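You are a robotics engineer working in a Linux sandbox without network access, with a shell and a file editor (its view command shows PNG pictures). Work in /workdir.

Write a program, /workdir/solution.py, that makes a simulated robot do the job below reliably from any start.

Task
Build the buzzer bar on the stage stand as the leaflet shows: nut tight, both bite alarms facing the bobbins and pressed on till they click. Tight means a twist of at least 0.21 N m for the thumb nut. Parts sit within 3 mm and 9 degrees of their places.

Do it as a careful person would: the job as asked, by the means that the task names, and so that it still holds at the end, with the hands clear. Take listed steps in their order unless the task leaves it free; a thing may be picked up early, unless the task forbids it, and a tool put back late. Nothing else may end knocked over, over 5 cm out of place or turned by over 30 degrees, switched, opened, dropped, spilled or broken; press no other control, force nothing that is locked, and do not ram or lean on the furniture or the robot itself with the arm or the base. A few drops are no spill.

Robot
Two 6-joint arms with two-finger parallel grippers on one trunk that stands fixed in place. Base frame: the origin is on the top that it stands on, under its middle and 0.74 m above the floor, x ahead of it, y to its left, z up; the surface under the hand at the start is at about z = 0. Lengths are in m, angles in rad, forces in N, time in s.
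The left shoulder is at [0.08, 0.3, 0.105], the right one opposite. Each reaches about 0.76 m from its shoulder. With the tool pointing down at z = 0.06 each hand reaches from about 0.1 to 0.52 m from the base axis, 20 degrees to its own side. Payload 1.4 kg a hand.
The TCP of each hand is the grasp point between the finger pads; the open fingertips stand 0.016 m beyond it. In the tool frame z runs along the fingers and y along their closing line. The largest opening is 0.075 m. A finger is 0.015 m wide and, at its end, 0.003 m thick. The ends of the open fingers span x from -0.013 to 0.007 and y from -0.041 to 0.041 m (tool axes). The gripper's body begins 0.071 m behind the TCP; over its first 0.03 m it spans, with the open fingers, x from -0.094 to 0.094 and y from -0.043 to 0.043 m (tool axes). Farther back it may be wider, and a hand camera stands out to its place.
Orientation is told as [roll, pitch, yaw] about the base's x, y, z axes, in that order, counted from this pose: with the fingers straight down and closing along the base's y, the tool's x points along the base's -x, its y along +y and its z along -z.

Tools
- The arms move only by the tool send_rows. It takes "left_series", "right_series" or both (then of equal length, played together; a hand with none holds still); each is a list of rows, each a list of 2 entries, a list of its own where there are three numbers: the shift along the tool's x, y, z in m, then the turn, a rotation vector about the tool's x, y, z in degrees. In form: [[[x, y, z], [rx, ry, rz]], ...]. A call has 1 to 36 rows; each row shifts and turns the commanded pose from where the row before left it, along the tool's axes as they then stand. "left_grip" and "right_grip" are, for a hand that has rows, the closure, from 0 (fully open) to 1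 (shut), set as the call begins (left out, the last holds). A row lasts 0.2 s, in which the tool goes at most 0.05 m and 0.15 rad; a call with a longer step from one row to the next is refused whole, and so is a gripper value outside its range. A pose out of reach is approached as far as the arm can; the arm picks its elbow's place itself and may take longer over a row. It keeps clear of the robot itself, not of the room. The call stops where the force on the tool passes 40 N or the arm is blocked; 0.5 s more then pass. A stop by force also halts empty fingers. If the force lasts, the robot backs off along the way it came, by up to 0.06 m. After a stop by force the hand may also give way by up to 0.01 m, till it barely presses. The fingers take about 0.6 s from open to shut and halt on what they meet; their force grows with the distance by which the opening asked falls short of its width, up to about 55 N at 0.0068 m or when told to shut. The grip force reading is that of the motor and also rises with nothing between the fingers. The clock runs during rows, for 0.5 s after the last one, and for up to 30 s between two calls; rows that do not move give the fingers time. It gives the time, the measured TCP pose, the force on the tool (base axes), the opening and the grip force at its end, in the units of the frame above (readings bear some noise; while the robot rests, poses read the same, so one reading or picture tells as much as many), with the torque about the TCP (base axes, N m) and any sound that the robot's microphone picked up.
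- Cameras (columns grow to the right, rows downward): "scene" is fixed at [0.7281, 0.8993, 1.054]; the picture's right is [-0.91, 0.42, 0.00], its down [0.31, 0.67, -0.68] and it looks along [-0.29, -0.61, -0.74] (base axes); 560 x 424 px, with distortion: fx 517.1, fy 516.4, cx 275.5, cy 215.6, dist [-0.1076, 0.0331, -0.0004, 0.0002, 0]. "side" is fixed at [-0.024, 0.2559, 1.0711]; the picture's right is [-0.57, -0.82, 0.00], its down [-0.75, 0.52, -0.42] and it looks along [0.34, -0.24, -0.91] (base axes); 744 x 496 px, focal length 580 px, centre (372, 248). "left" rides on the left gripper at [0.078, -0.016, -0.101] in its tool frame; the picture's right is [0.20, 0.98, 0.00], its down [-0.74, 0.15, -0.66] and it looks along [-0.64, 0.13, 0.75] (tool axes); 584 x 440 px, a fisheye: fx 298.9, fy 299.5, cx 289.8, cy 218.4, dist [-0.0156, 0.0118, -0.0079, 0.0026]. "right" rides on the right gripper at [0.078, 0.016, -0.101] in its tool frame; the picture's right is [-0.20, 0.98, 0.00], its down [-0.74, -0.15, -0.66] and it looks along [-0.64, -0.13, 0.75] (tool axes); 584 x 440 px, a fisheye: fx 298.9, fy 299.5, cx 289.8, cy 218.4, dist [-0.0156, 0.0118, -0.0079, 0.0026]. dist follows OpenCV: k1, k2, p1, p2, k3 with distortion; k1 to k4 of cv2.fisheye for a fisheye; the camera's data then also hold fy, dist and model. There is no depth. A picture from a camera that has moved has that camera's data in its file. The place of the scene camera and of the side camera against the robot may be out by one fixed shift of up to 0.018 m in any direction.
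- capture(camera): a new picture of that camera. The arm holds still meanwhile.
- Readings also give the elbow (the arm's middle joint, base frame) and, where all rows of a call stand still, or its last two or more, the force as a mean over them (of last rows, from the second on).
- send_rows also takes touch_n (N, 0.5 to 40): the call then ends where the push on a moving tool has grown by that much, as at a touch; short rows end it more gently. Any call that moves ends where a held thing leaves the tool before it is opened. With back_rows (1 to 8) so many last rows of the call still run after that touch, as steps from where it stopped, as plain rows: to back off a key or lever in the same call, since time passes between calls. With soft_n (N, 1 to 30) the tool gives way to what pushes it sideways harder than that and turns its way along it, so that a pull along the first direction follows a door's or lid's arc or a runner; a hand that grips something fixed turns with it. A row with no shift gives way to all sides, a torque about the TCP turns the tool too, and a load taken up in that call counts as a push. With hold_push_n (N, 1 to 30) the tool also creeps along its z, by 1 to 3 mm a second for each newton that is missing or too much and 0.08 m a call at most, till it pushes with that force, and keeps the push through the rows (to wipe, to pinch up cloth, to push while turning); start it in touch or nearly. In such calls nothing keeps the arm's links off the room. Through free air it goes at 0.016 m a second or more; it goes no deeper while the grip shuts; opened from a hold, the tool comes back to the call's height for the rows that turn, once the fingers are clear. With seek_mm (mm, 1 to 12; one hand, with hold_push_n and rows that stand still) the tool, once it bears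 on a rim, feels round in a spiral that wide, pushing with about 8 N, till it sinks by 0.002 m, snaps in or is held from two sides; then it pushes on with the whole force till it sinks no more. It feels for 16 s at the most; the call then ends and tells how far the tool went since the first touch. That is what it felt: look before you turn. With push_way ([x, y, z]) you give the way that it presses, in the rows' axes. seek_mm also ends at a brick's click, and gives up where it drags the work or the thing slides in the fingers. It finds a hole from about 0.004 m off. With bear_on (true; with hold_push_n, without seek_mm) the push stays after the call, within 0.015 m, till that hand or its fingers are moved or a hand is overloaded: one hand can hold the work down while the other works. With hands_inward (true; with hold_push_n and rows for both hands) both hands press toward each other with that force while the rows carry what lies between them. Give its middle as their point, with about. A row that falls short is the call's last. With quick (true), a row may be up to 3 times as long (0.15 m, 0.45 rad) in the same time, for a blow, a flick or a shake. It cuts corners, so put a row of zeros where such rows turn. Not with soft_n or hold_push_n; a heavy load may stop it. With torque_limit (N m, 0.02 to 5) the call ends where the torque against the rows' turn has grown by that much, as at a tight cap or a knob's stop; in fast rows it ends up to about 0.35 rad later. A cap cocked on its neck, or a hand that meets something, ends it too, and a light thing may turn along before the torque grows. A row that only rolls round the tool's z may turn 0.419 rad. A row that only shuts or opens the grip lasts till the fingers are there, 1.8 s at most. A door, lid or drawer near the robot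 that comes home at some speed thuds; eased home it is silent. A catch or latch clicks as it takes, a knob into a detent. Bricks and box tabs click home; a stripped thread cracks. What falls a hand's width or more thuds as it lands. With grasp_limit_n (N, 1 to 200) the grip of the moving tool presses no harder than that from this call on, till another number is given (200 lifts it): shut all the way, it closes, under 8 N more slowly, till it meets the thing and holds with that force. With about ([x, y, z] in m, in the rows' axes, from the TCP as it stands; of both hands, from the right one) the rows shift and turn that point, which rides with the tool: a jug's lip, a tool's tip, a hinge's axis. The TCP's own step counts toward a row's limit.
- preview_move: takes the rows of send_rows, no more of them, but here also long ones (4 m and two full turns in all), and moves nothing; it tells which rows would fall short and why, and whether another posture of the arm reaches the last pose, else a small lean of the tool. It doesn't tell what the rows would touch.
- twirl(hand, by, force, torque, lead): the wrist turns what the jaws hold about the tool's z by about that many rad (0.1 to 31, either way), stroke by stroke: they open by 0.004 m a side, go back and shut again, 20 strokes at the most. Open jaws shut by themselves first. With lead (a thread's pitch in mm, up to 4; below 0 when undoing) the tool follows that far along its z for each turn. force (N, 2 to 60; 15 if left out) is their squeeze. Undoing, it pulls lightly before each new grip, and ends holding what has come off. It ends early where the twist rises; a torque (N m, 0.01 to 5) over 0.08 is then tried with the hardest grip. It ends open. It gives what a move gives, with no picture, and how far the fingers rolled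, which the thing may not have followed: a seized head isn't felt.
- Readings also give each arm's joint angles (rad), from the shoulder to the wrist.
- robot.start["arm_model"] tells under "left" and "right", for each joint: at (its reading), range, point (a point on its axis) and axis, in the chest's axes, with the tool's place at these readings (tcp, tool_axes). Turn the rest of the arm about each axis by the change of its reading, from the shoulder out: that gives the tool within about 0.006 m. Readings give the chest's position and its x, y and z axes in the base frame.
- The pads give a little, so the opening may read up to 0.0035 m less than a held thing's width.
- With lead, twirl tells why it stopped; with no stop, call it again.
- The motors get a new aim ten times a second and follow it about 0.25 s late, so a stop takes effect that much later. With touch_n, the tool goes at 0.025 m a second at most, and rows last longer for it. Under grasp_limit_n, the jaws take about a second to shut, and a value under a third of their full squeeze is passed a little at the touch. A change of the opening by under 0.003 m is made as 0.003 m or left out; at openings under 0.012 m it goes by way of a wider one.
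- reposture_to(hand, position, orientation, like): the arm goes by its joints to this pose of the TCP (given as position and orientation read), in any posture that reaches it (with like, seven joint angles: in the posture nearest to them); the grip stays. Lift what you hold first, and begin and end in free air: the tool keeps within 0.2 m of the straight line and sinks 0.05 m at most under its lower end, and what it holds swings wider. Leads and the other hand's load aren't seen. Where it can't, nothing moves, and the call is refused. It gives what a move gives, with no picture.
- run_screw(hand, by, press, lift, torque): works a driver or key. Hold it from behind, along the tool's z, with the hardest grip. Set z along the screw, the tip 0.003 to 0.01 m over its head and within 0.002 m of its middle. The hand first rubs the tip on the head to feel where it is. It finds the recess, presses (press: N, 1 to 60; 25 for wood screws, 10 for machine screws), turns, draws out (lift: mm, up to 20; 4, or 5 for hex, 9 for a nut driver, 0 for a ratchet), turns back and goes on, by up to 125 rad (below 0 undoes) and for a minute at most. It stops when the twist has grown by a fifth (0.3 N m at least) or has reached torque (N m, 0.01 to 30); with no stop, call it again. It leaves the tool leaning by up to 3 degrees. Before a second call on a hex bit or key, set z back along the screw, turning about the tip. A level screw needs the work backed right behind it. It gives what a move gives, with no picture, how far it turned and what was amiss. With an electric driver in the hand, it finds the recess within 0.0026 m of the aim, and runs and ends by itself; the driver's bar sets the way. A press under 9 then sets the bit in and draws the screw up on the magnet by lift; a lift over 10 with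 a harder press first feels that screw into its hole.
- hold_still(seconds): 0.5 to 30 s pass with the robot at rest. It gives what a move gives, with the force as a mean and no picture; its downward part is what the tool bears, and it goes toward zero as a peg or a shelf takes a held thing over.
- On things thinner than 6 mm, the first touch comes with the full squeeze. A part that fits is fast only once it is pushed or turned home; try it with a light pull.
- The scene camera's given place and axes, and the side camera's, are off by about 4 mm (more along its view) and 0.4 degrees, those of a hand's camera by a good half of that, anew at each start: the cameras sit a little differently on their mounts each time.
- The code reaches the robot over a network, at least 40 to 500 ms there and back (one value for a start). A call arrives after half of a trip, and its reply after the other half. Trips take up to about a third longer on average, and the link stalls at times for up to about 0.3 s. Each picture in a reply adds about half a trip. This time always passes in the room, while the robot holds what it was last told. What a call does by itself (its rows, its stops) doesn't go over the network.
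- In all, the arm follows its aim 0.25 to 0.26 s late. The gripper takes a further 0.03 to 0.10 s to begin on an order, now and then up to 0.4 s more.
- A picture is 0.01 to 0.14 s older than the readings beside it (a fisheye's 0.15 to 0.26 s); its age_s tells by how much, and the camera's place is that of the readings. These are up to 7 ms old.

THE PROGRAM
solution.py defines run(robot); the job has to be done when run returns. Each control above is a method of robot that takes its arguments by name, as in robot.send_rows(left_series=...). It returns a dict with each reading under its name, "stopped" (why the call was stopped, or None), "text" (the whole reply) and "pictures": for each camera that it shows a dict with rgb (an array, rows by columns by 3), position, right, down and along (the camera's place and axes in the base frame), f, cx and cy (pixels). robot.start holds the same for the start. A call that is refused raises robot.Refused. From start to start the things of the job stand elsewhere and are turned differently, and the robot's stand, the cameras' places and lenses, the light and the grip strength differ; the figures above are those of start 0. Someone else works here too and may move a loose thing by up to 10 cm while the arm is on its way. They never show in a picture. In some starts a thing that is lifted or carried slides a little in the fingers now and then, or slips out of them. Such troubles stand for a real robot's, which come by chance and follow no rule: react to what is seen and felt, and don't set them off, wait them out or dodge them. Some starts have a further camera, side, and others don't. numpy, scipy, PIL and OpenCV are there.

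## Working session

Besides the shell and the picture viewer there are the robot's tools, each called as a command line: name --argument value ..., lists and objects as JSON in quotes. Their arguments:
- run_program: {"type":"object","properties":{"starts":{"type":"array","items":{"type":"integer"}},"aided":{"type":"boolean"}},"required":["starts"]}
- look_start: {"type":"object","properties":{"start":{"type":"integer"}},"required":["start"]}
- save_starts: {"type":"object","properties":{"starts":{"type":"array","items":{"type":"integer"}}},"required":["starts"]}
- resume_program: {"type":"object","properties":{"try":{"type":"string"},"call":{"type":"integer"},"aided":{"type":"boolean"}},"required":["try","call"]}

Start 0 reads:
t: 0.0
left_position: [0.3983, 0.298, 0.1315]
left_orientation: [-0.003, -0.002, 0.002]
left_ft_force: [-0.5, -0.8, -1.0]
left_ft_torque: [-0.02, -0.03, 0.0]
left_grip_width: 0.0749
left_finger_force: 0.0
left_joint angles: [0.003, 0.435, 0.0, 1.267, 1.438, 1.567, 0.005]
left_elbow: [0.191, 0.2991, 0.3441]
right_position: [0.3986, -0.2982, 0.1308]
right_orientation: [0.002, -0.002, -0.004]
right_ft_force: [-0.7, -0.2, 0.1]
right_ft_torque: [0.0, 0.01, 0.02]
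right_grip_width: 0.0749
right_finger_force: 0.1
right_joint angles: [0.003, 0.435, 0.0, 1.271, 1.435, 1.569, 0.007]
right_elbow: [0.1911, -0.2991, 0.3441]
chest position: [0.0001, 0.0, 0.1051]
chest axes: [[1.0, 0.0, 0.0], [0.0, 1.0, 0.0], [0.0, 0.0, 1.0]]
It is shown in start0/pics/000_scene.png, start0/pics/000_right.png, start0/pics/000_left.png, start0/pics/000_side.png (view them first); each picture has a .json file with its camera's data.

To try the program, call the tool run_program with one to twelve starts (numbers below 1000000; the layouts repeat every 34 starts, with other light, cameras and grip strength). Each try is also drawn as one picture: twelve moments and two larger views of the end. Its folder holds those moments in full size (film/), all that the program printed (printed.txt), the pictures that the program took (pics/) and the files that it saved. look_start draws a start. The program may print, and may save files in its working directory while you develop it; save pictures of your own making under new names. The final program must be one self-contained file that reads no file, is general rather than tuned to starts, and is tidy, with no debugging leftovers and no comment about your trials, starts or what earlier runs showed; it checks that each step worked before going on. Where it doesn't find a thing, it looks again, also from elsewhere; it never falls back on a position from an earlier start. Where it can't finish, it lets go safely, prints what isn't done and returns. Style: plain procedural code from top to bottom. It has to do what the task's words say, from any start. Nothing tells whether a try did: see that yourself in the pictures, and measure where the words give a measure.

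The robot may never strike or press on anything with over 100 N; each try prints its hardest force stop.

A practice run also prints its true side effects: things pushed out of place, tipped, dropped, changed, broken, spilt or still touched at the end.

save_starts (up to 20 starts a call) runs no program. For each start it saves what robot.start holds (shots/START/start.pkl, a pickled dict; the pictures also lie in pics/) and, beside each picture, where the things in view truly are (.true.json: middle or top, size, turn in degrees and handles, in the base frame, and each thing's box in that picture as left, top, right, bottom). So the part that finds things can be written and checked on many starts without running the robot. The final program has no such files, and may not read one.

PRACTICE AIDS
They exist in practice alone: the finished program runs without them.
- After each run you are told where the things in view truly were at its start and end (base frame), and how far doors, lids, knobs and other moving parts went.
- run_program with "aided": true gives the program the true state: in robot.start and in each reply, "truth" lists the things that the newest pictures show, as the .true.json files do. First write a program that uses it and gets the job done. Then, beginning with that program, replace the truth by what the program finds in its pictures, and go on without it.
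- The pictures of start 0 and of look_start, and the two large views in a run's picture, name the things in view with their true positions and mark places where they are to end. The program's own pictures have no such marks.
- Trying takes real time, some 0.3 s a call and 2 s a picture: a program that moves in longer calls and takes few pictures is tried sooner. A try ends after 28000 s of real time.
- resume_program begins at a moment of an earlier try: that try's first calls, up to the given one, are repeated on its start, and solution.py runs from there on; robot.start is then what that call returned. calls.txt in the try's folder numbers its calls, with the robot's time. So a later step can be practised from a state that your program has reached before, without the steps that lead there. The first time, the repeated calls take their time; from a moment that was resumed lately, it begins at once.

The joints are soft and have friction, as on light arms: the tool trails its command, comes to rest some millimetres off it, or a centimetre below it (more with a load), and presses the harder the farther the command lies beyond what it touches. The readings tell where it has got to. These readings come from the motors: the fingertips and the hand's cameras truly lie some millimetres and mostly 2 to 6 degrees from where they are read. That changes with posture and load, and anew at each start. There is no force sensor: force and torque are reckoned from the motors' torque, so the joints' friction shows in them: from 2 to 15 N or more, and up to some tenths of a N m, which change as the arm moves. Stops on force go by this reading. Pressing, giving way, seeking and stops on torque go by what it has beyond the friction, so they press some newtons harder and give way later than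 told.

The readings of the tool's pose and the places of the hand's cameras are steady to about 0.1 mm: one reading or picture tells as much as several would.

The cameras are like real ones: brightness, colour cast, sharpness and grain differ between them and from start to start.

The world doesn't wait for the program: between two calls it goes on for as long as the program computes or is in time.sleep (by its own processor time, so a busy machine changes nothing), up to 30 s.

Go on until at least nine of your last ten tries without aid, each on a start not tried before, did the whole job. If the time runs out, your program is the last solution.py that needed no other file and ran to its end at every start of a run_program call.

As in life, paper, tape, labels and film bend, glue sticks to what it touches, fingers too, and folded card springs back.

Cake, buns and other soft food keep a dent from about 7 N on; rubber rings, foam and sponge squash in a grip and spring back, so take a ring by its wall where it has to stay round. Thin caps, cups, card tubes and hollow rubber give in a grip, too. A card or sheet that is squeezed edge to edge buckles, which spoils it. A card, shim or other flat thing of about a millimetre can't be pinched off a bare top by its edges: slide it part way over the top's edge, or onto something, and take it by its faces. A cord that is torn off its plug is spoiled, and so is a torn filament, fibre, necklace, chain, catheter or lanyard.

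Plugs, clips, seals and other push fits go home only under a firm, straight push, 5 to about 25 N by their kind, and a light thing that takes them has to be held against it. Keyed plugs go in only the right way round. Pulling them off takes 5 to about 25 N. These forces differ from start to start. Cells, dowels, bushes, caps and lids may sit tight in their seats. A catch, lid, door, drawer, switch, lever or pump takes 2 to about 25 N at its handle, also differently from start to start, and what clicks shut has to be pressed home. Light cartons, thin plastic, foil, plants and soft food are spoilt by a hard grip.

```bash
cd /workdir; ls -laR . | head -50; for f in start0/pics/*.json; do echo $f; cat $f; echo; done; nproc; free -g; python3 -V
```

```text
.:
total 16
drwxr-xr-x  4 agent agent 4096 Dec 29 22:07 .
drwxr-xr-x 22 root  root  4096 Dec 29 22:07 ..
drwxr-xr-x  2 agent agent 4096 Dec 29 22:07 pics
drwxr-xr-x  3 agent agent 4096 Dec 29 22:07 start0

./pics:
total 8
drwxr-xr-x 2 agent agent 4096 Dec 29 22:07 .
drwxr-xr-x 4 agent agent 4096 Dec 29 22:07 ..

./start0:
total 12
drwxr-xr-x 3 agent agent 4096 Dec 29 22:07 .
drwxr-xr-x 4 agent agent 4096 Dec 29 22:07 ..
drwxr-xr-x 2 agent agent 4096 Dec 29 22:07 pics

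./start0/pics:
total 1628
drwxr-xr-x 2 agent agent   4096 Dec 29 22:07 .
drwxr-xr-x 3 agent agent   4096 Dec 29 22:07 ..
-rw-r--r-- 1 agent agent    274 Jan  1  1970 000_left.json
-rw-r--r-- 1 agent agent 367828 Jan  1  1970 000_left.png
-rw-r--r-- 1 agent agent    275 Jan  1  1970 000_right.json
-rw-r--r-- 1 agent agent 390079 Jan  1  1970 000_right.png
-rw-r--r-- 1 agent agent    276 Jan  1  1970 000_scene.json
-rw-r--r-- 1 agent agent 350998 Jan  1  1970 000_scene.png
-rw-r--r-- 1 agent agent    199 Jan  1  1970 000_side.json
-rw-r--r-- 1 agent agent 526568 Jan  1  1970 000_side.png
start0/pics/000_left.json
{"position": [0.3199, 0.2823, 0.2317], "right": [-0.2036, 0.979, -0.0037], "down": [0.7374, 0.1557, 0.6573], "along": [0.644, 0.1311, -0.7537], "f": 298.9, "cx": 289.8, "cy": 218.4, "fy": 299.5, "dist": [-0.0156, 0.0118, -0.0079, 0.0026], "model": "fisheye", "age_s": 0.159}
start0/pics/000_right.json
{"position": [0.321, -0.2818, 0.2315], "right": [0.2069, 0.9783, 0.002], "down": [0.7368, -0.1572, 0.6575], "along": [0.6436, -0.1346, -0.7533], "f": 298.9, "cx": 289.8, "cy": 218.4, "fy": 299.5, "dist": [-0.0156, 0.0118, -0.0079, 0.0026], "model": "fisheye", "age_s": 0.222}
start0/pics/000_scene.json
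{"position": [0.7281, 0.8993, 1.054], "right": [-0.9065, 0.4223, 0.0], "down": [0.3105, 0.6666, -0.6776], "along": [-0.2861, -0.6143, -0.7354], "f": 517.1, "cx": 275.5, "cy": 215.6, "fy": 516.4, "dist": [-0.1076, 0.0331, -0.0004, 0.0002, 0], "model": "radial", "age_s": 0.026}
start0/pics/000_side.json
{"position": [-0.024, 0.2559, 1.0711], "right": [-0.5688, -0.8225, 0.0], "down": [-0.7467, 0.5164, -0.4193], "along": [0.3449, -0.2385, -0.9078], "f": 579.5, "cx": 372.0, "cy": 248.0, "age_s": 0.036}
2
               total        used        free      shared  buff/cache   available
Mem:               3           0           3           0           0           3
Swap:              0           0           0
Python 3.13.15
```

View /workdir/start0/pics/000_scene.png

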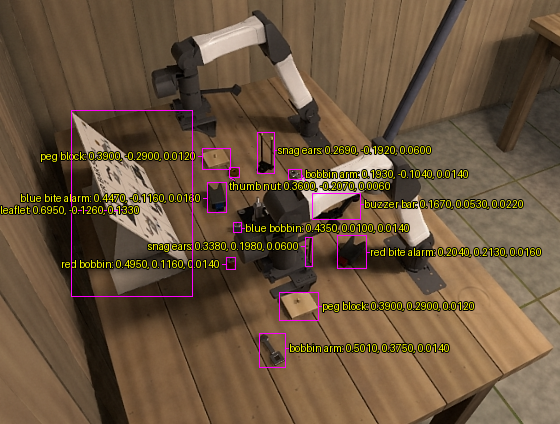

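View /workdir/start0/pics/000_side.png

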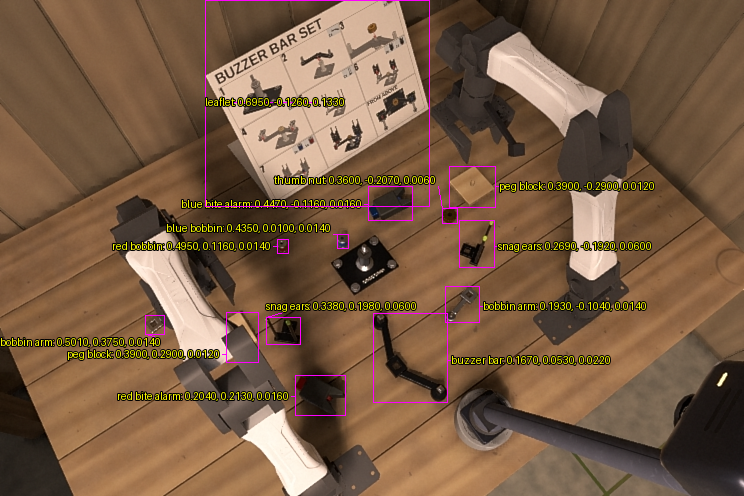

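View /workdir/start0/pics/000_left.png

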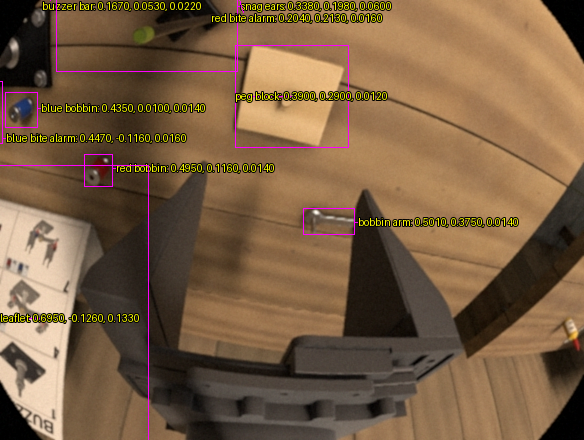

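View /workdir/start0/pics/000_right.png

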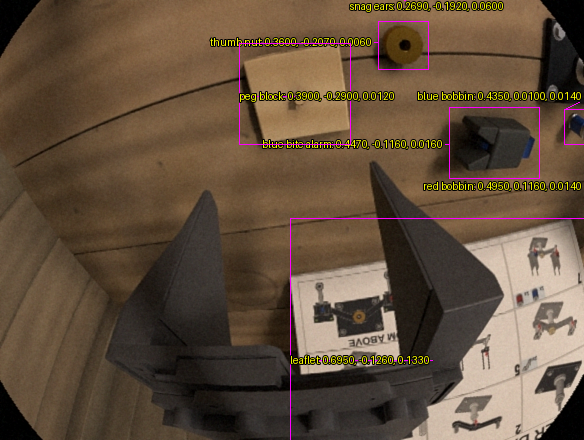

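save_starts --starts '[0,1,2,3,4,5,6,7,8,9,10,11,12,13,14,15,16,17,18,19]'

```text
shots/0: start.pkl, pics/000_scene.true.json, pics/000_right.true.json, pics/000_left.true.json, pics/000_side.true.json
shots/1: start.pkl, pics/000_scene.true.json, pics/000_right.true.json, pics/000_left.true.json, pics/000_side.true.json
shots/2: start.pkl, pics/000_scene.true.json, pics/000_right.true.json, pics/000_left.true.json, pics/000_side.true.json
shots/3: start.pkl, pics/000_scene.true.json, pics/000_right.true.json, pics/000_left.true.json, pics/000_side.true.json
shots/4: start.pkl, pics/000_scene.true.json, pics/000_right.true.json, pics/000_left.true.json, pics/000_side.true.json
shots/5: start.pkl, pics/000_scene.true.json, pics/000_right.true.json, pics/000_left.true.json, pics/000_side.true.json
shots/6: start.pkl, pics/000_scene.true.json, pics/000_right.true.json, pics/000_left.true.json, pics/000_side.true.json
shots/7: start.pkl, pics/000_scene.true.json, pics/000_right.true.json, pics/000_left.true.json, pics/000_side.true.json
shots/8: start.pkl, pics/000_scene.true.json, pics/000_right.true.json, pics/000_left.true.json, pics/000_side.true.json
shots/9: start.pkl, pics/000_scene.true.json, pics/000_right.true.json, pics/000_left.true.json, pics/000_side.true.json
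shots/10: start.pkl, pics/000_scene.true.json, pics/000_right.true.json, pics/000_left.true.json, pics/000_side.true.json
shots/11: start.pkl, pics/000_scene.true.json, pics/000_right.true.json, pics/000_left.true.json, pics/000_side.true.json
shots/12: start.pkl, pics/000_scene.true.json, pics/000_right.true.json, pics/000_left.true.json, pics/000_side.true.json
shots/13: start.pkl, pics/000_scene.true.json, pics/000_right.true.json, pics/000_left.true.json, pics/000_side.true.json
shots/14: start.pkl, pics/000_scene.true.json, pics/000_right.true.json, pics/000_left.true.json, pics/000_side.true.json
shots/15: start.pkl, pics/000_scene.true.json, pics/000_right.true.json, pics/000_left.true.json, pics/000_side.true.json
shots/16: start.pkl, pics/000_scene.true.json, pics/000_right.true.json, pics/000_left.true.json, pics/000_side.true.json
shots/17: start.pkl, pics/000_scene.true.json, pics/000_right.true.json, pics/000_left.true.json, pics/000_side.true.json
shots/18: start.pkl, pics/000_scene.true.json, pics/000_right.true.json, pics/000_left.true.json, pics/000_side.true.json
shots/19: start.pkl, pics/000_scene.true.json, pics/000_right.true.json, pics/000_left.true.json, pics/000_side.true.json
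```

save_starts --starts '[20,21,22,23,24,25,26,27,28,29,30,31,32,33]'

```text
shots/20: start.pkl, pics/000_scene.true.json, pics/000_right.true.json, pics/000_left.true.json, pics/000_side.true.json
shots/21: start.pkl, pics/000_scene.true.json, pics/000_right.true.json, pics/000_left.true.json, pics/000_side.true.json
shots/22: start.pkl, pics/000_scene.true.json, pics/000_right.true.json, pics/000_left.true.json, pics/000_side.true.json
shots/23: start.pkl, pics/000_scene.true.json, pics/000_right.true.json, pics/000_left.true.json, pics/000_side.true.json
shots/24: start.pkl, pics/000_scene.true.json, pics/000_right.true.json, pics/000_left.true.json, pics/000_side.true.json
shots/25: start.pkl, pics/000_scene.true.json, pics/000_right.true.json, pics/000_left.true.json, pics/000_side.true.json
shots/26: start.pkl, pics/000_scene.true.json, pics/000_right.true.json, pics/000_left.true.json, pics/000_side.true.json
shots/27: start.pkl, pics/000_scene.true.json, pics/000_right.true.json, pics/000_left.true.json, pics/000_side.true.json
shots/28: start.pkl, pics/000_scene.true.json, pics/000_right.true.json, pics/000_left.true.json, pics/000_side.true.json
shots/29: start.pkl, pics/000_scene.true.json, pics/000_right.true.json, pics/000_left.true.json, pics/000_side.true.json
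shots/30: start.pkl, pics/000_scene.true.json, pics/000_right.true.json, pics/000_left.true.json, pics/000_side.true.json
shots/31: start.pkl, pics/000_scene.true.json, pics/000_right.true.json, pics/000_left.true.json, pics/000_side.true.json
shots/32: start.pkl, pics/000_scene.true.json, pics/000_right.true.json, pics/000_left.true.json, pics/000_side.true.json
shots/33: start.pkl, pics/000_scene.true.json, pics/000_right.true.json, pics/000_left.true.json, pics/000_side.true.json
```

```bash
cd /workdir; ls -la shots/0 shots/0/pics; cat shots/0/pics/000_side.true.json; echo; python3 -c "
import pickle, pprint
d=pickle.load(open('shots/0/start.pkl','rb'))
for k,v in d.items():
    if k=='pictures':
        for c,p in v.items(): print(c,{kk:(vv.shape if kk=='rgb' else vv) for kk,vv in p.items()})
    else: print(k, repr(v))
"; pip list 2>/dev/null; which gcc g++ cc clang
```

```text
shots/0:
total 3300
drwxr-xr-x  3 agent agent    4096 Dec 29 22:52 .
drwxr-xr-x 36 agent agent    4096 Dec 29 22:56 ..
drwxr-xr-x  2 agent agent    4096 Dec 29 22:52 pics
-rw-r--r--  1 agent agent 3366515 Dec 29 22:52 start.pkl

shots/0/pics:
total 1652
drwxr-xr-x 2 agent agent   4096 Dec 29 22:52 .
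drwxr-xr-x 3 agent agent   4096 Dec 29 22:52 ..
-rw-r--r-- 1 agent agent    274 Jan  1  1970 000_left.json
-rw-r--r-- 1 agent agent 371671 Jan  1  1970 000_left.png
-rw-r--r-- 1 agent agent   2093 Jan  1  1970 000_left.true.json
-rw-r--r-- 1 agent agent    275 Jan  1  1970 000_right.json
-rw-r--r-- 1 agent agent 403194 Jan  1  1970 000_right.png
-rw-r--r-- 1 agent agent   2045 Jan  1  1970 000_right.true.json
-rw-r--r-- 1 agent agent    276 Jan  1  1970 000_scene.json
-rw-r--r-- 1 agent agent 343357 Jan  1  1970 000_scene.png
-rw-r--r-- 1 agent agent   2220 Jan  1  1970 000_scene.true.json
-rw-r--r-- 1 agent agent    199 Jan  1  1970 000_side.json
-rw-r--r-- 1 agent agent 524999 Jan  1  1970 000_side.png
-rw-r--r-- 1 agent agent   2219 Jan  1  1970 000_side.true.json
{"time_s": 0.0, "things": [{"name": "buzzer bar", "centre": [0.167, 0.053, 0.022], "size": [0.2, 0.059, 0.044], "yaw": 3.0, "tilt": 0, "foot_top_z": [0.0, 0.044], "box": [373, 313, 447, 402]}, {"name": "bobbin arm", "centre": [0.501, 0.375, 0.014], "size": [0.026, 0.081, 0.028], "yaw": 7.0, "tilt": 0, "foot_top_z": [0.0, 0.028], "box": [145, 315, 164, 334]}, {"name": "snag ears", "centre": [0.338, 0.198, 0.06], "size": [0.048, 0.043, 0.12], "yaw": 47.0, "tilt": 0, "foot_top_z": [0.0, 0.12], "box": [266, 317, 300, 344]}, {"name": "red bobbin", "centre": [0.495, 0.116, 0.014], "size": [0.02, 0.02, 0.027], "yaw": -162.0, "tilt": 0, "foot_top_z": [0.0, 0.027], "box": [277, 239, 288, 253]}, {"name": "bobbin arm", "centre": [0.193, -0.104, 0.014], "size": [0.026, 0.081, 0.028], "yaw": -167.0, "tilt": 0, "foot_top_z": [0.0, 0.028], "box": [445, 286, 479, 322]}, {"name": "snag ears", "centre": [0.269, -0.192, 0.06], "size": [0.048, 0.043, 0.12], "yaw": 121.0, "tilt": 0, "foot_top_z": [0.0, 0.12], "box": [459, 220, 494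, 267]}, {"name": "blue bobbin", "centre": [0.435, 0.01, 0.014], "size": [0.02, 0.02, 0.027], "yaw": 64.0, "tilt": 0, "foot_top_z": [0.0, 0.027], "box": [337, 234, 348, 248]}, {"name": "thumb nut", "centre": [0.36, -0.207, 0.006], "size": [0.03, 0.03, 0.012], "yaw": -91.0, "tilt": 0, "foot_top_z": [0.0, 0.012], "box": [442, 208, 457, 223]}, {"name": "red bite alarm", "centre": [0.204, 0.213, 0.016], "size": [0.042, 0.033, 0.087], "yaw": -63.0, "tilt": 81, "foot_top_z": [-0.007, 0.04], "box": [295, 375, 345, 415]}, {"name": "blue bite alarm", "centre": [0.447, -0.116, 0.016], "size": [0.042, 0.033, 0.087], "yaw": -9.0, "tilt": 81, "foot_top_z": [-0.007, 0.04], "box": [368, 186, 412, 220]}, {"name": "peg block", "centre": [0.39, -0.29, 0.012], "size": [0.07, 0.07, 0.023], "yaw": -90.0, "tilt": 0, "foot_top_z": [0.0, 0.023], "box": [449, 166, 495, 207]}, {"name": "peg block", "centre": [0.39, 0.29, 0.012], "size": [0.07, 0.07, 0.023], "yaw": -90.0, "tilt": 0, "foot_top_z": [0.0, 0.023], "box": [226, 312, 258, 362]}, {"name": "leaflet", "centre": [0.695, -0.126, 0.133], "size": [0.42, 0.193, 0.265], "yaw": -88.0, "tilt": 0, "foot_top_z": [0.0, 0.265], "box": [205, 0, 429, 206]}]}
stopped None
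text 't: 0.0\nleft_position: [0.3983, 0.298, 0.1315]\nleft_orientation: [-0.003, -0.002, 0.002]\nleft_ft_force: [-0.5, -0.8, -1.0]\nleft_ft_torque: [-0.02, -0.03, 0.0]\nleft_grip_width: 0.0749\nleft_finger_force: 0.0\nleft_joint angles: [0.003, 0.435, 0.0, 1.267, 1.438, 1.567, 0.005]\nleft_elbow: [0.191, 0.2991, 0.3441]\nright_position: [0.3986, -0.2982, 0.1308]\nright_orientation: [0.002, -0.002, -0.004]\nright_ft_force: [-0.7, -0.2, 0.1]\nright_ft_torque: [0.0, 0.01, 0.02]\nright_grip_width: 0.0749\nright_finger_force: 0.1\nright_joint angles: [0.003, 0.435, 0.0, 1.271, 1.435, 1.569, 0.007]\nright_elbow: [0.1911, -0.2991, 0.3441]\nchest position: [0.0001, 0.0, 0.1051]\nchest axes: [[1.0, 0.0, 0.0], [0.0, 1.0, 0.0], [0.0, 0.0, 1.0]]'
t 0.0
left_position [0.3983, 0.298, 0.1315]
left_orientation [-0.003, -0.002, 0.002]
left_ft_force [-0.5, -0.8, -1.0]
left_ft_torque [-0.02, -0.03, 0.0]
left_grip_width 0.0749
left_finger_force 0.0
left_joint angles [0.003, 0.435, 0.0, 1.267, 1.438, 1.567, 0.005]
left_elbow [0.191, 0.2991, 0.3441]
right_position [0.3986, -0.2982, 0.1308]
right_orientation [0.002, -0.002, -0.004]
right_ft_force [-0.7, -0.2, 0.1]
right_ft_torque [0.0, 0.01, 0.02]
right_grip_width 0.0749
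right_finger_force 0.1
right_joint angles [0.003, 0.435, 0.0, 1.271, 1.435, 1.569, 0.007]
right_elbow [0.1911, -0.2991, 0.3441]
chest position [0.0001, 0.0, 0.1051]
chest axes [[1.0, 0.0, 0.0], [0.0, 1.0, 0.0], [0.0, 0.0, 1.0]]
scene {'position': array([0.7281, 0.8993, 1.054 ]), 'right': array([-0.9065,  0.4223,  0.    ]), 'down': array([ 0.3105,  0.6666, -0.6776]), 'along': array([-0.2861, -0.6143, -0.7354]), 'f': 517.1, 'cx': 275.5, 'cy': 215.6, 'fy': 516.4, 'dist': array([-0.1076,  0.0331, -0.0004,  0.0002,  0.    ]), 'model': 'radial', 'age_s': 0.026, 'rgb': (424, 560, 3)}
right {'position': array([ 0.321 , -0.2818,  0.2315]), 'right': array([0.2069, 0.9783, 0.002 ]), 'down': array([ 0.7368, -0.1572,  0.6575]), 'along': array([ 0.6436, -0.1346, -0.7533]), 'f': 298.9, 'cx': 289.8, 'cy': 218.4, 'fy': 299.5, 'dist': array([-0.0156,  0.0118, -0.0079,  0.0026]), 'model': 'fisheye', 'age_s': 0.222, 'rgb': (440, 584, 3)}
left {'position': array([0.3199, 0.2823, 0.2317]), 'right': array([-0.2036,  0.979 , -0.0037]), 'down': array([0.7374, 0.1557, 0.6573]), 'along': array([ 0.644 ,  0.1311, -0.7537]), 'f': 298.9, 'cx': 289.8, 'cy': 218.4, 'fy': 299.5, 'dist': array([-0.0156,  0.0118, -0.0079,  0.0026]), 'model': 'fisheye', 'age_s': 0.159, 'rgb': (440, 584, 3)}
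side {'position': array([-0.024 ,  0.2559,  1.0711]), 'right': array([-0.5688, -0.8225,  0.    ]), 'down': array([-0.7467,  0.5164, -0.4193]), 'along': array([ 0.3449, -0.2385, -0.9078]), 'f': 579.5, 'cx': 372.0, 'cy': 248.0, 'age_s': 0.036, 'rgb': (496, 744, 3)}
arm_model {'left': {'at': [0.00384, 0.43459, 0.0, 1.26728, 1.4378, 1.56748, 0.00576], 'range': [[-2.58309, 3.01942], [-1.53589, 2.05949], [0.0, 0.0], [0.03491, 3.05433], [-1.53589, 1.53589], [0.03491, 3.10669], [-2.05949, 2.05949]], 'point': [[0.06, 0.3, -0.0409], [0.08, 0.2999, 0.0], [0.08, 0.2999, 0.0], [0.1912, 0.2995, 0.2395], [0.4419, 0.2985, 0.2669], [0.4815, 0.2984, 0.193], [0.4421, 0.2984, 0.1576]], 'axis': [[0.0, 0.0, -1.0], [0.0039, 1.0, 0.0], [0.0, 0.0, 0.0], [0.0039, 1.0, 0.0], [0.0039, 1.0, 0.0], [1.0, -0.0039, 0.0019], [-0.0019, 0.0033, 1.0]], 'slides': [False, False, False, False, False, False, False], 'tcp': [0.3984, 0.2979, 0.0265], 'tool_axes': [[-1.0, -0.0018, -0.0019], [-0.0018, 1.0, -0.0033], [0.0019, -0.0033, -1.0]]}, 'right': {'at': [0.00367, 0.43476, 0.0, 1.27008, 1.43466, 1.56853, 0.00698], 'range': [[-2.58309, 3.01942], [-1.53589, 2.05949], [0.0, 0.0], [0.03491, 3.05433], [-1.53589, 1.53589], [0.03491, 3.10669], [-2.05949, 2.05949]], 'point': [[0.06, -0.3, -0.0409], [0.08, -0.2999, 0.0], [0.08, -0.2999, 0.0], [0.1912, -0.2995, 0.2395], [0.442, -0.2986, 0.2662], [0.4817, -0.2984, 0.1922], [0.4422, -0.2985, 0.1569]], 'axis': [[0.0, 0.0, 1.0], [-0.0037, 1.0, 0.0], [0.0, 0.0, 0.0], [-0.0037, 1.0, 0.0], [-0.0037, 1.0, 0.0], [-1.0, -0.0037, -0.002], [0.002, 0.0022, -1.0]], 'slides': [False, False, False, False, False, False, False], 'tcp': [0.3985, -0.2981, 0.0258], 'tool_axes': [[-1.0, 0.0032, -0.002], [0.0032, 1.0, 0.0022], [0.002, 0.0022, -1.0]]}}which: no gcc in (/usr/local/sbin:/usr/local/bin:/usr/sbin:/usr/bin:/sbin:/bin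)
which: no g++ in (/usr/local/sbin:/usr/local/bin:/usr/sbin:/usr/bin:/sbin:/bin)
which: no cc in (/usr/local/sbin:/usr/local/bin:/usr/sbin:/usr/bin:/sbin:/bin)
which: no clang in (/usr/local/sbin:/usr/local/bin:/usr/sbin:/usr/bin:/sbin:/bin)
```

```bash
cd /workdir; python3 -c "
import numpy, scipy, cv2, PIL
print(numpy.__version__, scipy.__version__, cv2.__version__, PIL.__version__)
import importlib
for m in ['torch','sklearn','matplotlib','numba','mujoco','skimage','jax']:
    try: importlib.import_module(m); print(m,'ok')
    except Exception as e: print(m,'no')
"
lscpu | head -30; df -h /workdir /tmp
python3 - <<'E'
from PIL import Image
im=Image.open('/workdir/shots/0/pics/000_side.png')
im.crop((195,0,445,215)).resize((1250,1075),Image.BICUBIC).save('/workdir/pics/a.png')
im.crop((260,150,510,420)).resize((1125,1215),Image.BICUBIC).save('/workdir/pics/b.png')
E
```

```text
2.3.5 1.16.1 4.12.0 12.3.0
torch no
sklearn no
matplotlib no
numba no
mujoco ok
skimage no
jax no
Filesystem      Size  Used Avail Use% Mounted on
/dev/vda        252G  1.5G   80G   2% /
/dev/vda        252G  1.5G   80G   2% /bash: lscpu: command not found
```

View /workdir/pics/a.png

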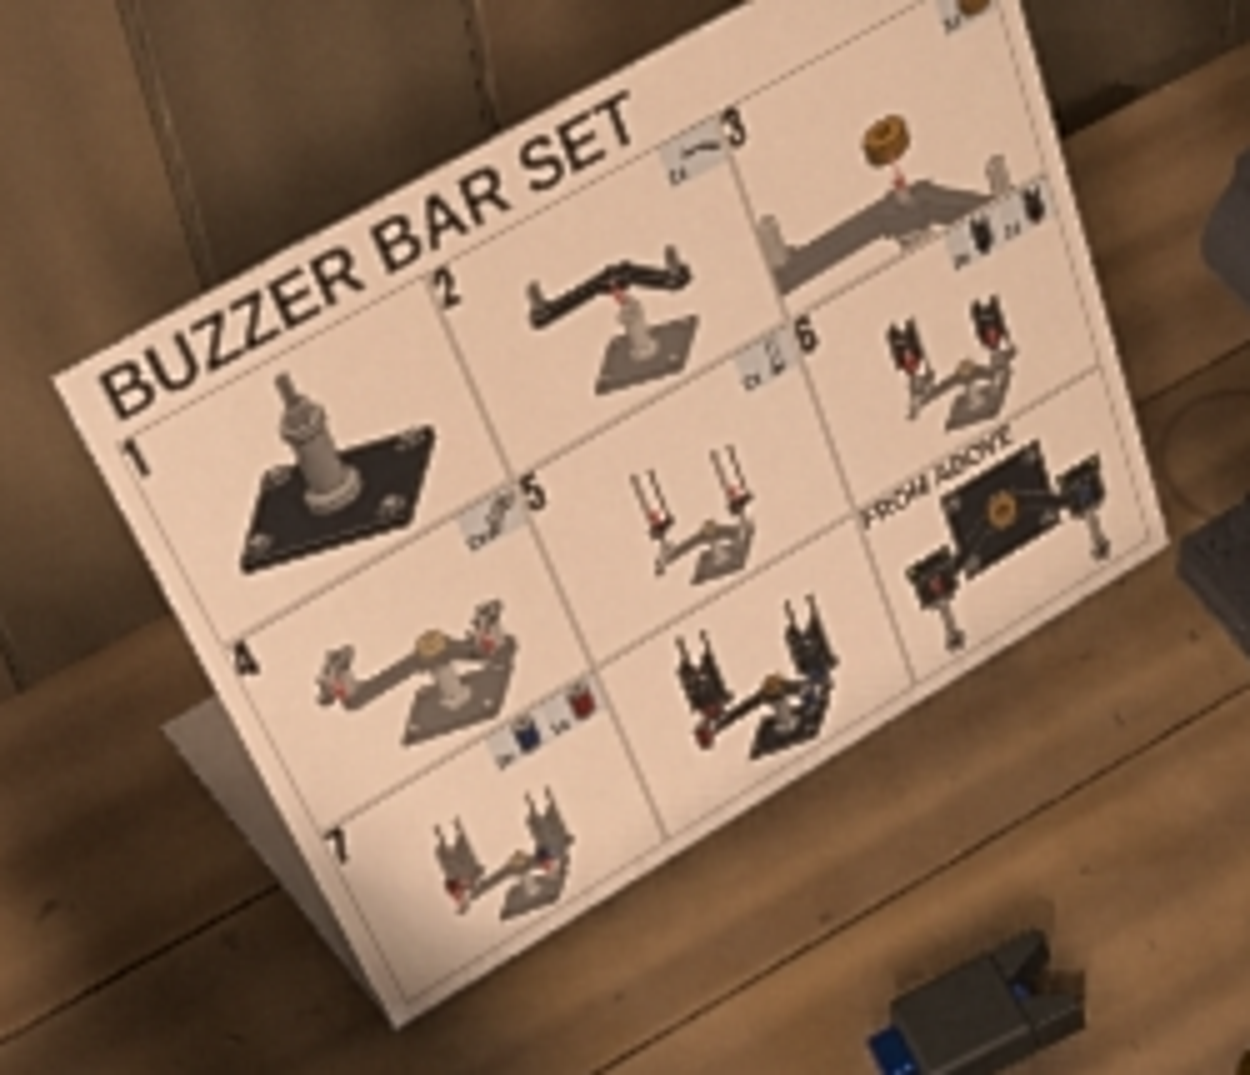

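View /workdir/pics/b.png

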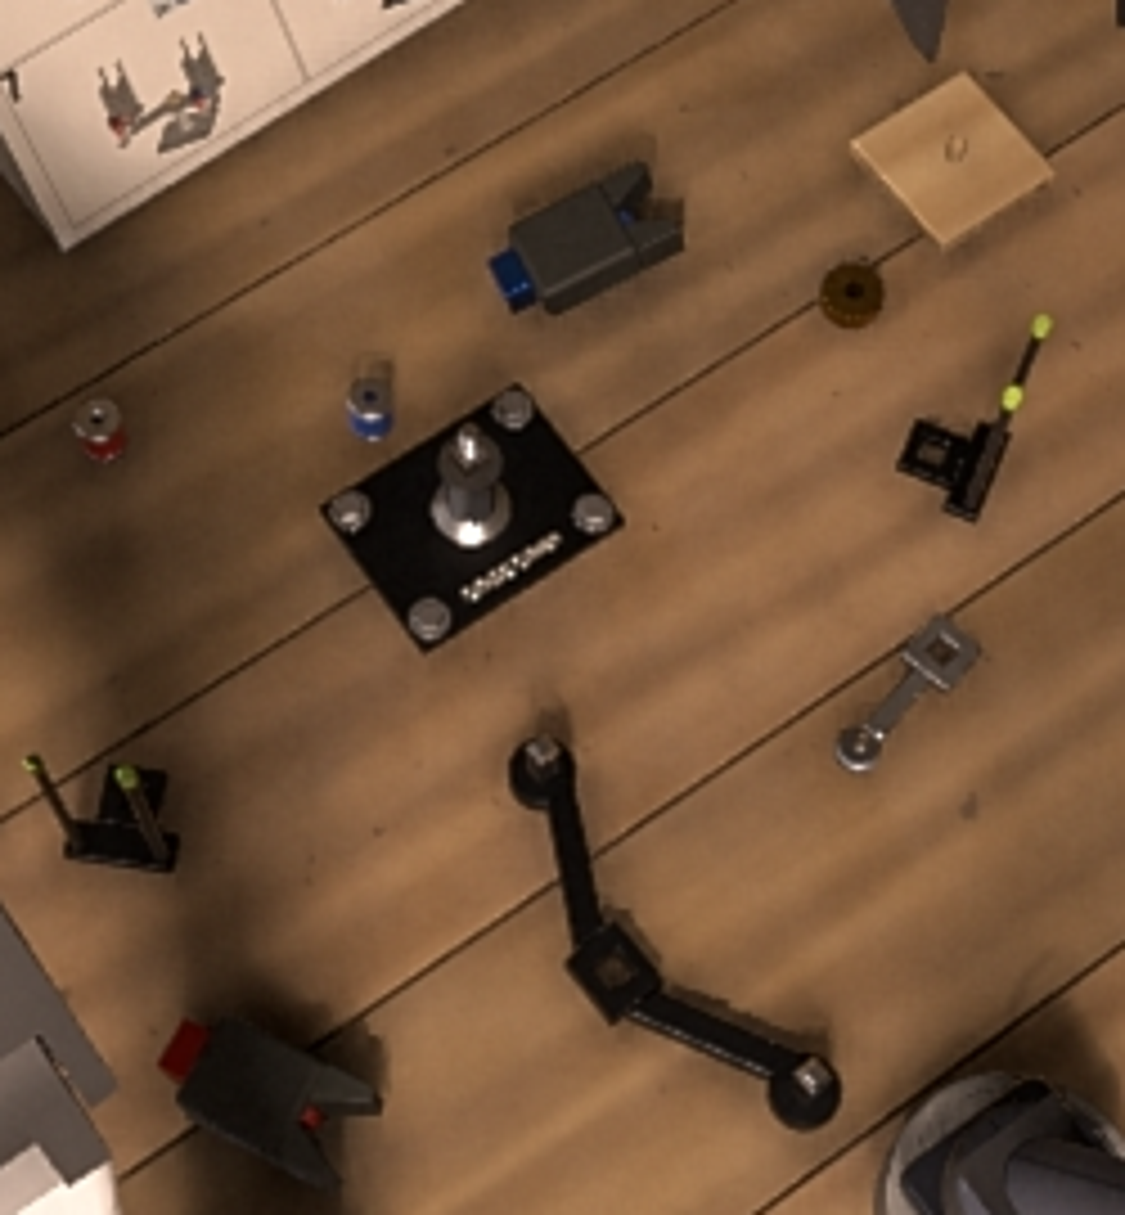

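```bash
cd /workdir; python3 - <<'E'
import json
for s in range(34):
    T={}
    out=[]
    seen=set()
    for c in ['side','scene','left','right']:
        try: d=json.load(open(f'shots/{s}/pics/000_{c}.true.json'))
        except: continue
        for t in d['things']:
            k=(t['name'],tuple(t['centre']))
            if k in seen: continue
            seen.add(k); out.append(t)
    if s<3 or 1:
        print(s, ' | '.join(f"{t['name'].replace('bite ','').replace('buzzer ','').replace('bobbin arm','arm').replace('snag ','').replace('thumb ','').replace(' block','')} {t['centre'][0]*1000:.0f},{t['centre'][1]*1000:.0f} y{t['yaw']:.0f}"+(f" t{t['tilt']}" if t['tilt'] else '') for t in sorted(out,key=lambda t:t['name'])))
E
python3 - <<'E'
from PIL import Image
import numpy as np
ims=[Image.open(f'/workdir/shots/{s}/pics/000_side.png') for s in range(1,7)]
W=Image.new('RGB',(744*2,496*3))
for i,im in enumerate(ims): W.paste(im,((i%2)*744,(i//2)*496))
W.save('/workdir/pics/a.png')
E
```

```text
0 blue alarm 447,-116 y-9 t81 | blue bobbin 435,10 y64 | arm 501,375 y7 | arm 193,-104 y-167 | bar 167,53 y3 | leaflet 695,-126 y-88 | peg 390,-290 y-90 | peg 390,290 y-90 | red alarm 204,213 y-63 t81 | red bobbin 495,116 y-162 | ears 338,198 y47 | ears 269,-192 y121 | nut 360,-207 y-91
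1 blue alarm 220,-197 y24 t81 | blue bobbin 202,-141 y-6 | arm 104,120 y-116 | arm 433,-64 y-50 | bar 254,27 y-50 | leaflet 661,-79 y-86 | peg 390,-290 y-90 | peg 390,290 y-90 | red alarm 395,75 y23 t82 | red bobbin 302,367 y26 | ears 526,221 y-100 | ears 498,-208 y-90 | nut 504,15 y-162
2 blue alarm 225,-117 y35 t81 | blue bobbin 83,49 y-87 | arm 604,492 y4 | arm 516,104 y-16 | bar 232,79 y-79 | leaflet 553,-88 y-138 | peg 552,354 y-135 | peg 141,-57 y-135 | red alarm 317,329 y55 t81 | red bobbin 186,344 y-126 | ears 446,186 y152 | ears 123,202 y143 | nut 263,-109 y25
3 blue alarm 234,5 y-92 t94 | blue bobbin 303,-89 y-163 | arm 387,326 y-19 | arm 255,-141 y-155 | bar 323,147 y49 | leaflet 543,-237 y-136 | peg 141,-198 y-135 | peg 623,130 y-144 | red alarm 585,84 y-147 t81 | red bobbin 416,42 y17 | ears 465,243 y-7 | ears 81,-44 y-57 | nut 237,242 y-97
4 blue alarm 409,-380 y-166 t67 | blue bobbin 318,-378 y-78 | arm 390,58 y-14 | arm 455,-49 y19 | bar 195,-164 y-6 | leaflet 695,-56 y-94 | peg 405,-335 y-100 | peg 390,190 y-90 | red alarm 377,277 y71 t81 | red bobbin 383,-211 y-163 | ears 236,195 y-58 | ears 248,-325 y104 | nut 527,-98 y-153
5 blue alarm 389,210 y-124 t81 | blue bobbin 415,258 y128 | arm 168,302 y-134 | arm 475,94 y87 | bar 197,106 y-63 | leaflet 659,200 y-92 | peg 340,540 y-90 | peg 340,-40 y-90 | red alarm 202,522 y118 t81 | red bobbin 177,469 y-34 | ears 253,383 y-166 | ears 386,124 y128 | nut 448,390 y74
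6 blue alarm 141,181 y139 t81 | blue bobbin 322,62 y138 | arm 222,167 y143 | arm 447,97 y-76 | bar 372,249 y48 | leaflet 577,-110 y-141 | peg 212,-57 y-135 | peg 622,354 y-135 | red alarm 602,204 y-146 t81 | red bobbin 493,364 y-135 | ears 519,162 y-101 | ears 89,84 y106 | nut 391,-50 y-128
7 blue alarm 11,-134 y96 t81 | blue bobbin 411,248 y166 | arm 507,55 y159 | arm 86,158 y34 | bar 271,318 y-98 | leaflet 567,-175 y-134 | peg 552,283 y-135 | peg 96,-135 y-136 | red alarm 601,198 y-5 t81 | red bobbin 629,385 y176 | ears 414,22 y159 | ears 250,-291 y-58 | nut 405,-104 y-154
8 blue alarm 219,75 y-162 t81 | blue bobbin 231,-79 y-132 | arm 177,355 y-149 | arm 148,196 y-73 | bar 405,50 y-128 | leaflet 513,-105 y-139 | peg 481,283 y-135 | peg 71,-127 y-135 | red alarm 323,402 y22 t81 | red bobbin 379,141 y-77 | ears 390,246 y175 | ears 80,100 y-83 | nut 290,-73 y-29
9 blue alarm 187,34 y97 t81 | blue bobbin 139,182 y-157 | arm 457,174 y69 | arm 115,-95 y9 | bar 324,161 y-45 | leaflet 508,-237 y-143 | peg 141,-198 y-135 | peg 552,212 y-135 | red alarm 568,85 y172 t81 | red bobbin 267,70 y42 | ears 679,161 y-126 | ears 243,-127 y77 | nut 470,71 y-150
10 blue alarm 290,-224 y97 t81 | blue bobbin 430,-100 y51 | arm 480,144 y-161 | arm 271,18 y-91 | bar 552,40 y-154 | leaflet 681,-97 y-137 | peg 314,-161 y-98 | peg 622,283 y-135 | red alarm 374,331 y42 t81 | red bobbin 369,154 y162 | ears 498,327 y-157 | ears 224,140 y62 | nut 326,236 y-161
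11 blue alarm 179,-202 y173 t81 | blue bobbin 138,90 y88 | arm 312,386 y34 | arm 632,-170 y-172 | bar 218,-62 y1 | leaflet 664,133 y-77 | peg 390,290 y-90 | peg 390,-290 y-90 | red alarm 437,207 y31 t81 | red bobbin 251,2 y86 | ears 455,73 y0 | ears 482,-380 y-119 | nut 399,-107 y64
12 blue alarm 328,-360 y-44 t82 | blue bobbin 238,-16 y-90 | arm 309,-38 y-46 | arm 269,-145 y77 | bar 460,-116 y104 | leaflet 688,12 y-81 | peg 268,-390 y-71 | peg 408,121 y-98 | red alarm 404,207 y-7 t81 | red bobbin 232,-255 y-158 | ears 270,97 y177 | ears 516,-421 y-54 | nut 407,-356 y-4
13 blue alarm 470,-351 y53 t89 | blue bobbin 402,-350 y78 | arm 459,-36 y178 | arm 351,-125 y69 | bar 266,34 y-58 | leaflet 669,40 y-91 | peg 390,290 y-90 | peg 475,-299 y-117 | red alarm 266,322 y46 t81 | red bobbin 420,197 y163 | ears 130,112 y-144 | ears 230,-114 y136 | nut 478,-196 y168
14 blue alarm 245,284 y-54 t81 | blue bobbin 356,386 y-177 | arm 490,377 y-80 | arm 511,115 y-155 | bar 314,251 y-135 | leaflet 562,-126 y-138 | peg 212,-57 y-135 | peg 622,354 y-135 | red alarm 576,267 y-156 t81 | red bobbin 459,239 y52 | ears 623,166 y143 | ears 121,-23 y-5 | nut 360,-21 y82
15 blue alarm 366,138 y-159 t98 | blue bobbin 73,-77 y56 | arm 467,313 y-122 | arm 492,30 y92 | bar 275,237 y14 | leaflet 641,-118 y-124 | peg 622,283 y-135 | peg 212,-127 y-135 | red alarm 476,153 y175 t81 | red bobbin 415,7 y174 | ears 520,361 y77 | ears 386,-70 y-97 | nut 632,140 y-70
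16 blue alarm 284,-114 y-4 t81 | blue bobbin 264,-23 y-8 | arm 494,-8 y-69 | arm 331,106 y131 | bar 127,109 y-100 | leaflet 611,-175 y-132 | peg 177,-163 y-135 | peg 587,247 y-135 | red alarm 445,111 y53 t81 | red bobbin 388,-103 y171 | ears 529,316 y-142 | ears 42,-163 y114 | nut 122,-72 y-108
17 blue alarm 256,-99 y-148 t81 | blue bobbin 498,40 y-50 | arm 442,93 y-149 | arm 348,-24 y57 | bar 381,338 y-49 | leaflet 588,-192 y-133 | peg 587,247 y-135 | peg 177,-163 y-135 | red alarm 268,252 y-130 t81 | red bobbin 408,193 y137 | ears 507,406 y-30 | ears 215,-2 y179 | nut 482,-27 y20
18 blue alarm 521,-70 y-35 t81 | blue bobbin 338,-147 y-104 | arm 483,37 y76 | arm 413,-169 y19 | bar 328,115 y67 | leaflet 722,-88 y-90 | peg 390,290 y-90 | peg 390,-290 y-90 | red alarm 182,36 y-42 t81 | red bobbin 447,-44 y-106 | ears 470,215 y78 | ears 478,-259 y-152 | nut 388,-70 y-141
19 blue alarm 409,55 y118 t81 | blue bobbin 245,149 y127 | arm 419,405 y-3 | arm 234,-129 y-81 | bar 237,336 y-79 | leaflet 533,-87 y-136 | peg 552,354 y-135 | peg 141,-57 y-135 | red alarm 486,246 y-38 t81 | red bobbin 537,491 y90 | ears 467,164 y-34 | ears 171,38 y39 | nut 254,48 y125
20 blue alarm 377,-35 y-24 t95 | blue bobbin 285,-67 y76 | arm 505,35 y-170 | arm 139,22 y30 | bar 275,247 y49 | leaflet 585,-190 y-134 | peg 587,247 y-135 | peg 177,-163 y-135 | red alarm 562,331 y161 t81 | red bobbin 257,136 y-143 | ears 511,175 y-16 | ears 246,15 y-147 | nut 422,-143 y-122
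21 blue alarm 385,-141 y112 t81 | blue bobbin 270,-128 y1 | arm 519,41 y144 | arm 319,-206 y-121 | bar 201,61 y115 | leaflet 699,41 y-87 | peg 390,-290 y-90 | peg 390,290 y-90 | red alarm 373,106 y152 t81 | red bobbin 332,114 y-100 | ears 294,211 y178 | ears 459,-385 y-42 | nut 418,210 y109
22 blue alarm 313,-87 y60 t81 | blue bobbin 420,-163 y-28 | arm 346,130 y178 | arm 152,-61 y171 | bar 141,77 y-179 | leaflet 673,-75 y-88 | peg 390,-290 y-90 | peg 390,290 y-90 | red alarm 457,141 y94 t81 | red bobbin 311,-5 y-94 | ears 357,386 y79 | ears 298,-183 y-39 | nut 449,-78 y-127
23 blue alarm 281,-205 y135 t81 | blue bobbin 221,-285 y-80 | arm 473,243 y-65 | arm 183,200 y-73 | bar 354,257 y55 | leaflet 651,-110 y-145 | peg 212,-127 y-135 | peg 622,283 y-135 | red alarm 510,355 y136 t81 | red bobbin 482,101 y-80 | ears 529,460 y117 | ears 310,17 y43 | nut 500,162 y-117
24 blue alarm 145,110 y105 t81 | blue bobbin 98,51 y-26 | arm 522,103 y2 | arm 292,82 y74 | bar 369,299 y134 | leaflet 680,-107 y-141 | peg 622,283 y-135 | peg 212,-127 y-135 | red alarm 634,388 y-143 t81 | red bobbin 375,190 y79 | ears 476,195 y0 | ears 178,215 y-118 | nut 364,-206 y-177
25 blue alarm 380,66 y-100 t83 | blue bobbin 285,130 y94 | arm 429,-29 y-21 | arm 308,3 y20 | bar 306,317 y-120 | leaflet 619,-84 y-130 | peg 587,318 y-135 | peg 177,-92 y-135 | red alarm 497,189 y33 t81 | red bobbin 624,166 y-116 | ears 504,434 y69 | ears 152,-221 y96 | nut 116,-22 y67
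26 blue alarm 486,-341 y48 t81 | blue bobbin 295,1 y92 | arm 252,219 y80 | arm 359,-168 y-86 | bar 176,-72 y83 | leaflet 654,52 y-90 | peg 390,290 y-90 | peg 410,-312 y-115 | red alarm 359,137 y-131 t81 | red bobbin 312,71 y-24 | ears 448,197 y10 | ears 460,-116 y-94 | nut 260,-238 y-30
27 blue alarm 441,-268 y93 t102 | blue bobbin 254,-190 y-48 | arm 294,16 y130 | arm 352,-94 y43 | bar 140,-85 y-65 | leaflet 620,-61 y-91 | peg 380,-282 y-90 | peg 390,290 y-90 | red alarm 371,115 y149 t81 | red bobbin 441,-28 y-116 | ears 253,189 y-133 | ears 401,-401 y146 | nut 449,212 y-77
28 blue alarm 439,-161 y169 t81 | blue bobbin 259,-66 y33 | arm 412,0 y86 | arm 172,-12 y87 | bar 314,321 y135 | leaflet 622,-176 y-137 | peg 212,-127 y-135 | peg 622,283 y-135 | red alarm 462,139 y28 t85 | red bobbin 392,201 y65 | ears 546,157 y66 | ears 337,-197 y103 | nut 337,107 y-179
29 blue alarm 423,49 y60 t96 | blue bobbin 463,-238 y152 | arm 431,117 y79 | arm 524,-166 y132 | bar 229,-64 y-12 | leaflet 696,-27 y-94 | peg 390,-290 y-90 | peg 390,290 y-90 | red alarm 513,23 y-37 t81 | red bobbin 403,351 y-88 | ears 292,168 y179 | ears 301,-309 y-160 | nut 225,-263 y-14
30 blue alarm 373,-72 y-69 t92 | blue bobbin 453,-26 y-61 | arm 241,111 y149 | arm 235,-296 y145 | bar 249,-131 y-95 | leaflet 662,113 y-91 | peg 390,-290 y-90 | peg 400,229 y-80 | red alarm 460,220 y93 t102 | red bobbin 369,360 y161 | ears 223,208 y-153 | ears 485,-148 y148 | nut 402,-143 y154
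31 blue alarm 92,-117 y147 t81 | blue bobbin 421,-63 y-32 | arm 614,136 y109 | arm 189,-221 y-87 | bar 249,53 y42 | leaflet 540,-199 y-136 | peg 516,177 y-135 | peg 8,-136 y-149 | red alarm 443,70 y-59 t81 | red bobbin 208,-106 y166 | ears 136,190 y32 | ears 322,-105 y148 | nut 142,-130 y-32
32 blue alarm 221,242 y167 t81 | blue bobbin 368,49 y64 | arm 309,495 y140 | arm 297,147 y-107 | bar 440,326 y144 | leaflet 528,-72 y-128 | peg 177,-21 y-135 | red alarm 655,411 y84 t96 | red bobbin 162,322 y-104 | ears 491,474 y-27 | ears 240,40 y-129 | nut 590,214 y-179
33 blue alarm 373,-68 y177 t79 | blue bobbin 178,3 y134 | arm 345,288 y87 | arm 377,-161 y-107 | bar 289,31 y83 | leaflet 706,-53 y-95 | peg 390,-290 y-90 | peg 502,206 y-116 | red alarm 426,173 y83 t79 | red bobbin 205,171 y139 | ears 513,100 y-81 | ears 281,-141 y-100 | nut 452,-8 y-129
```

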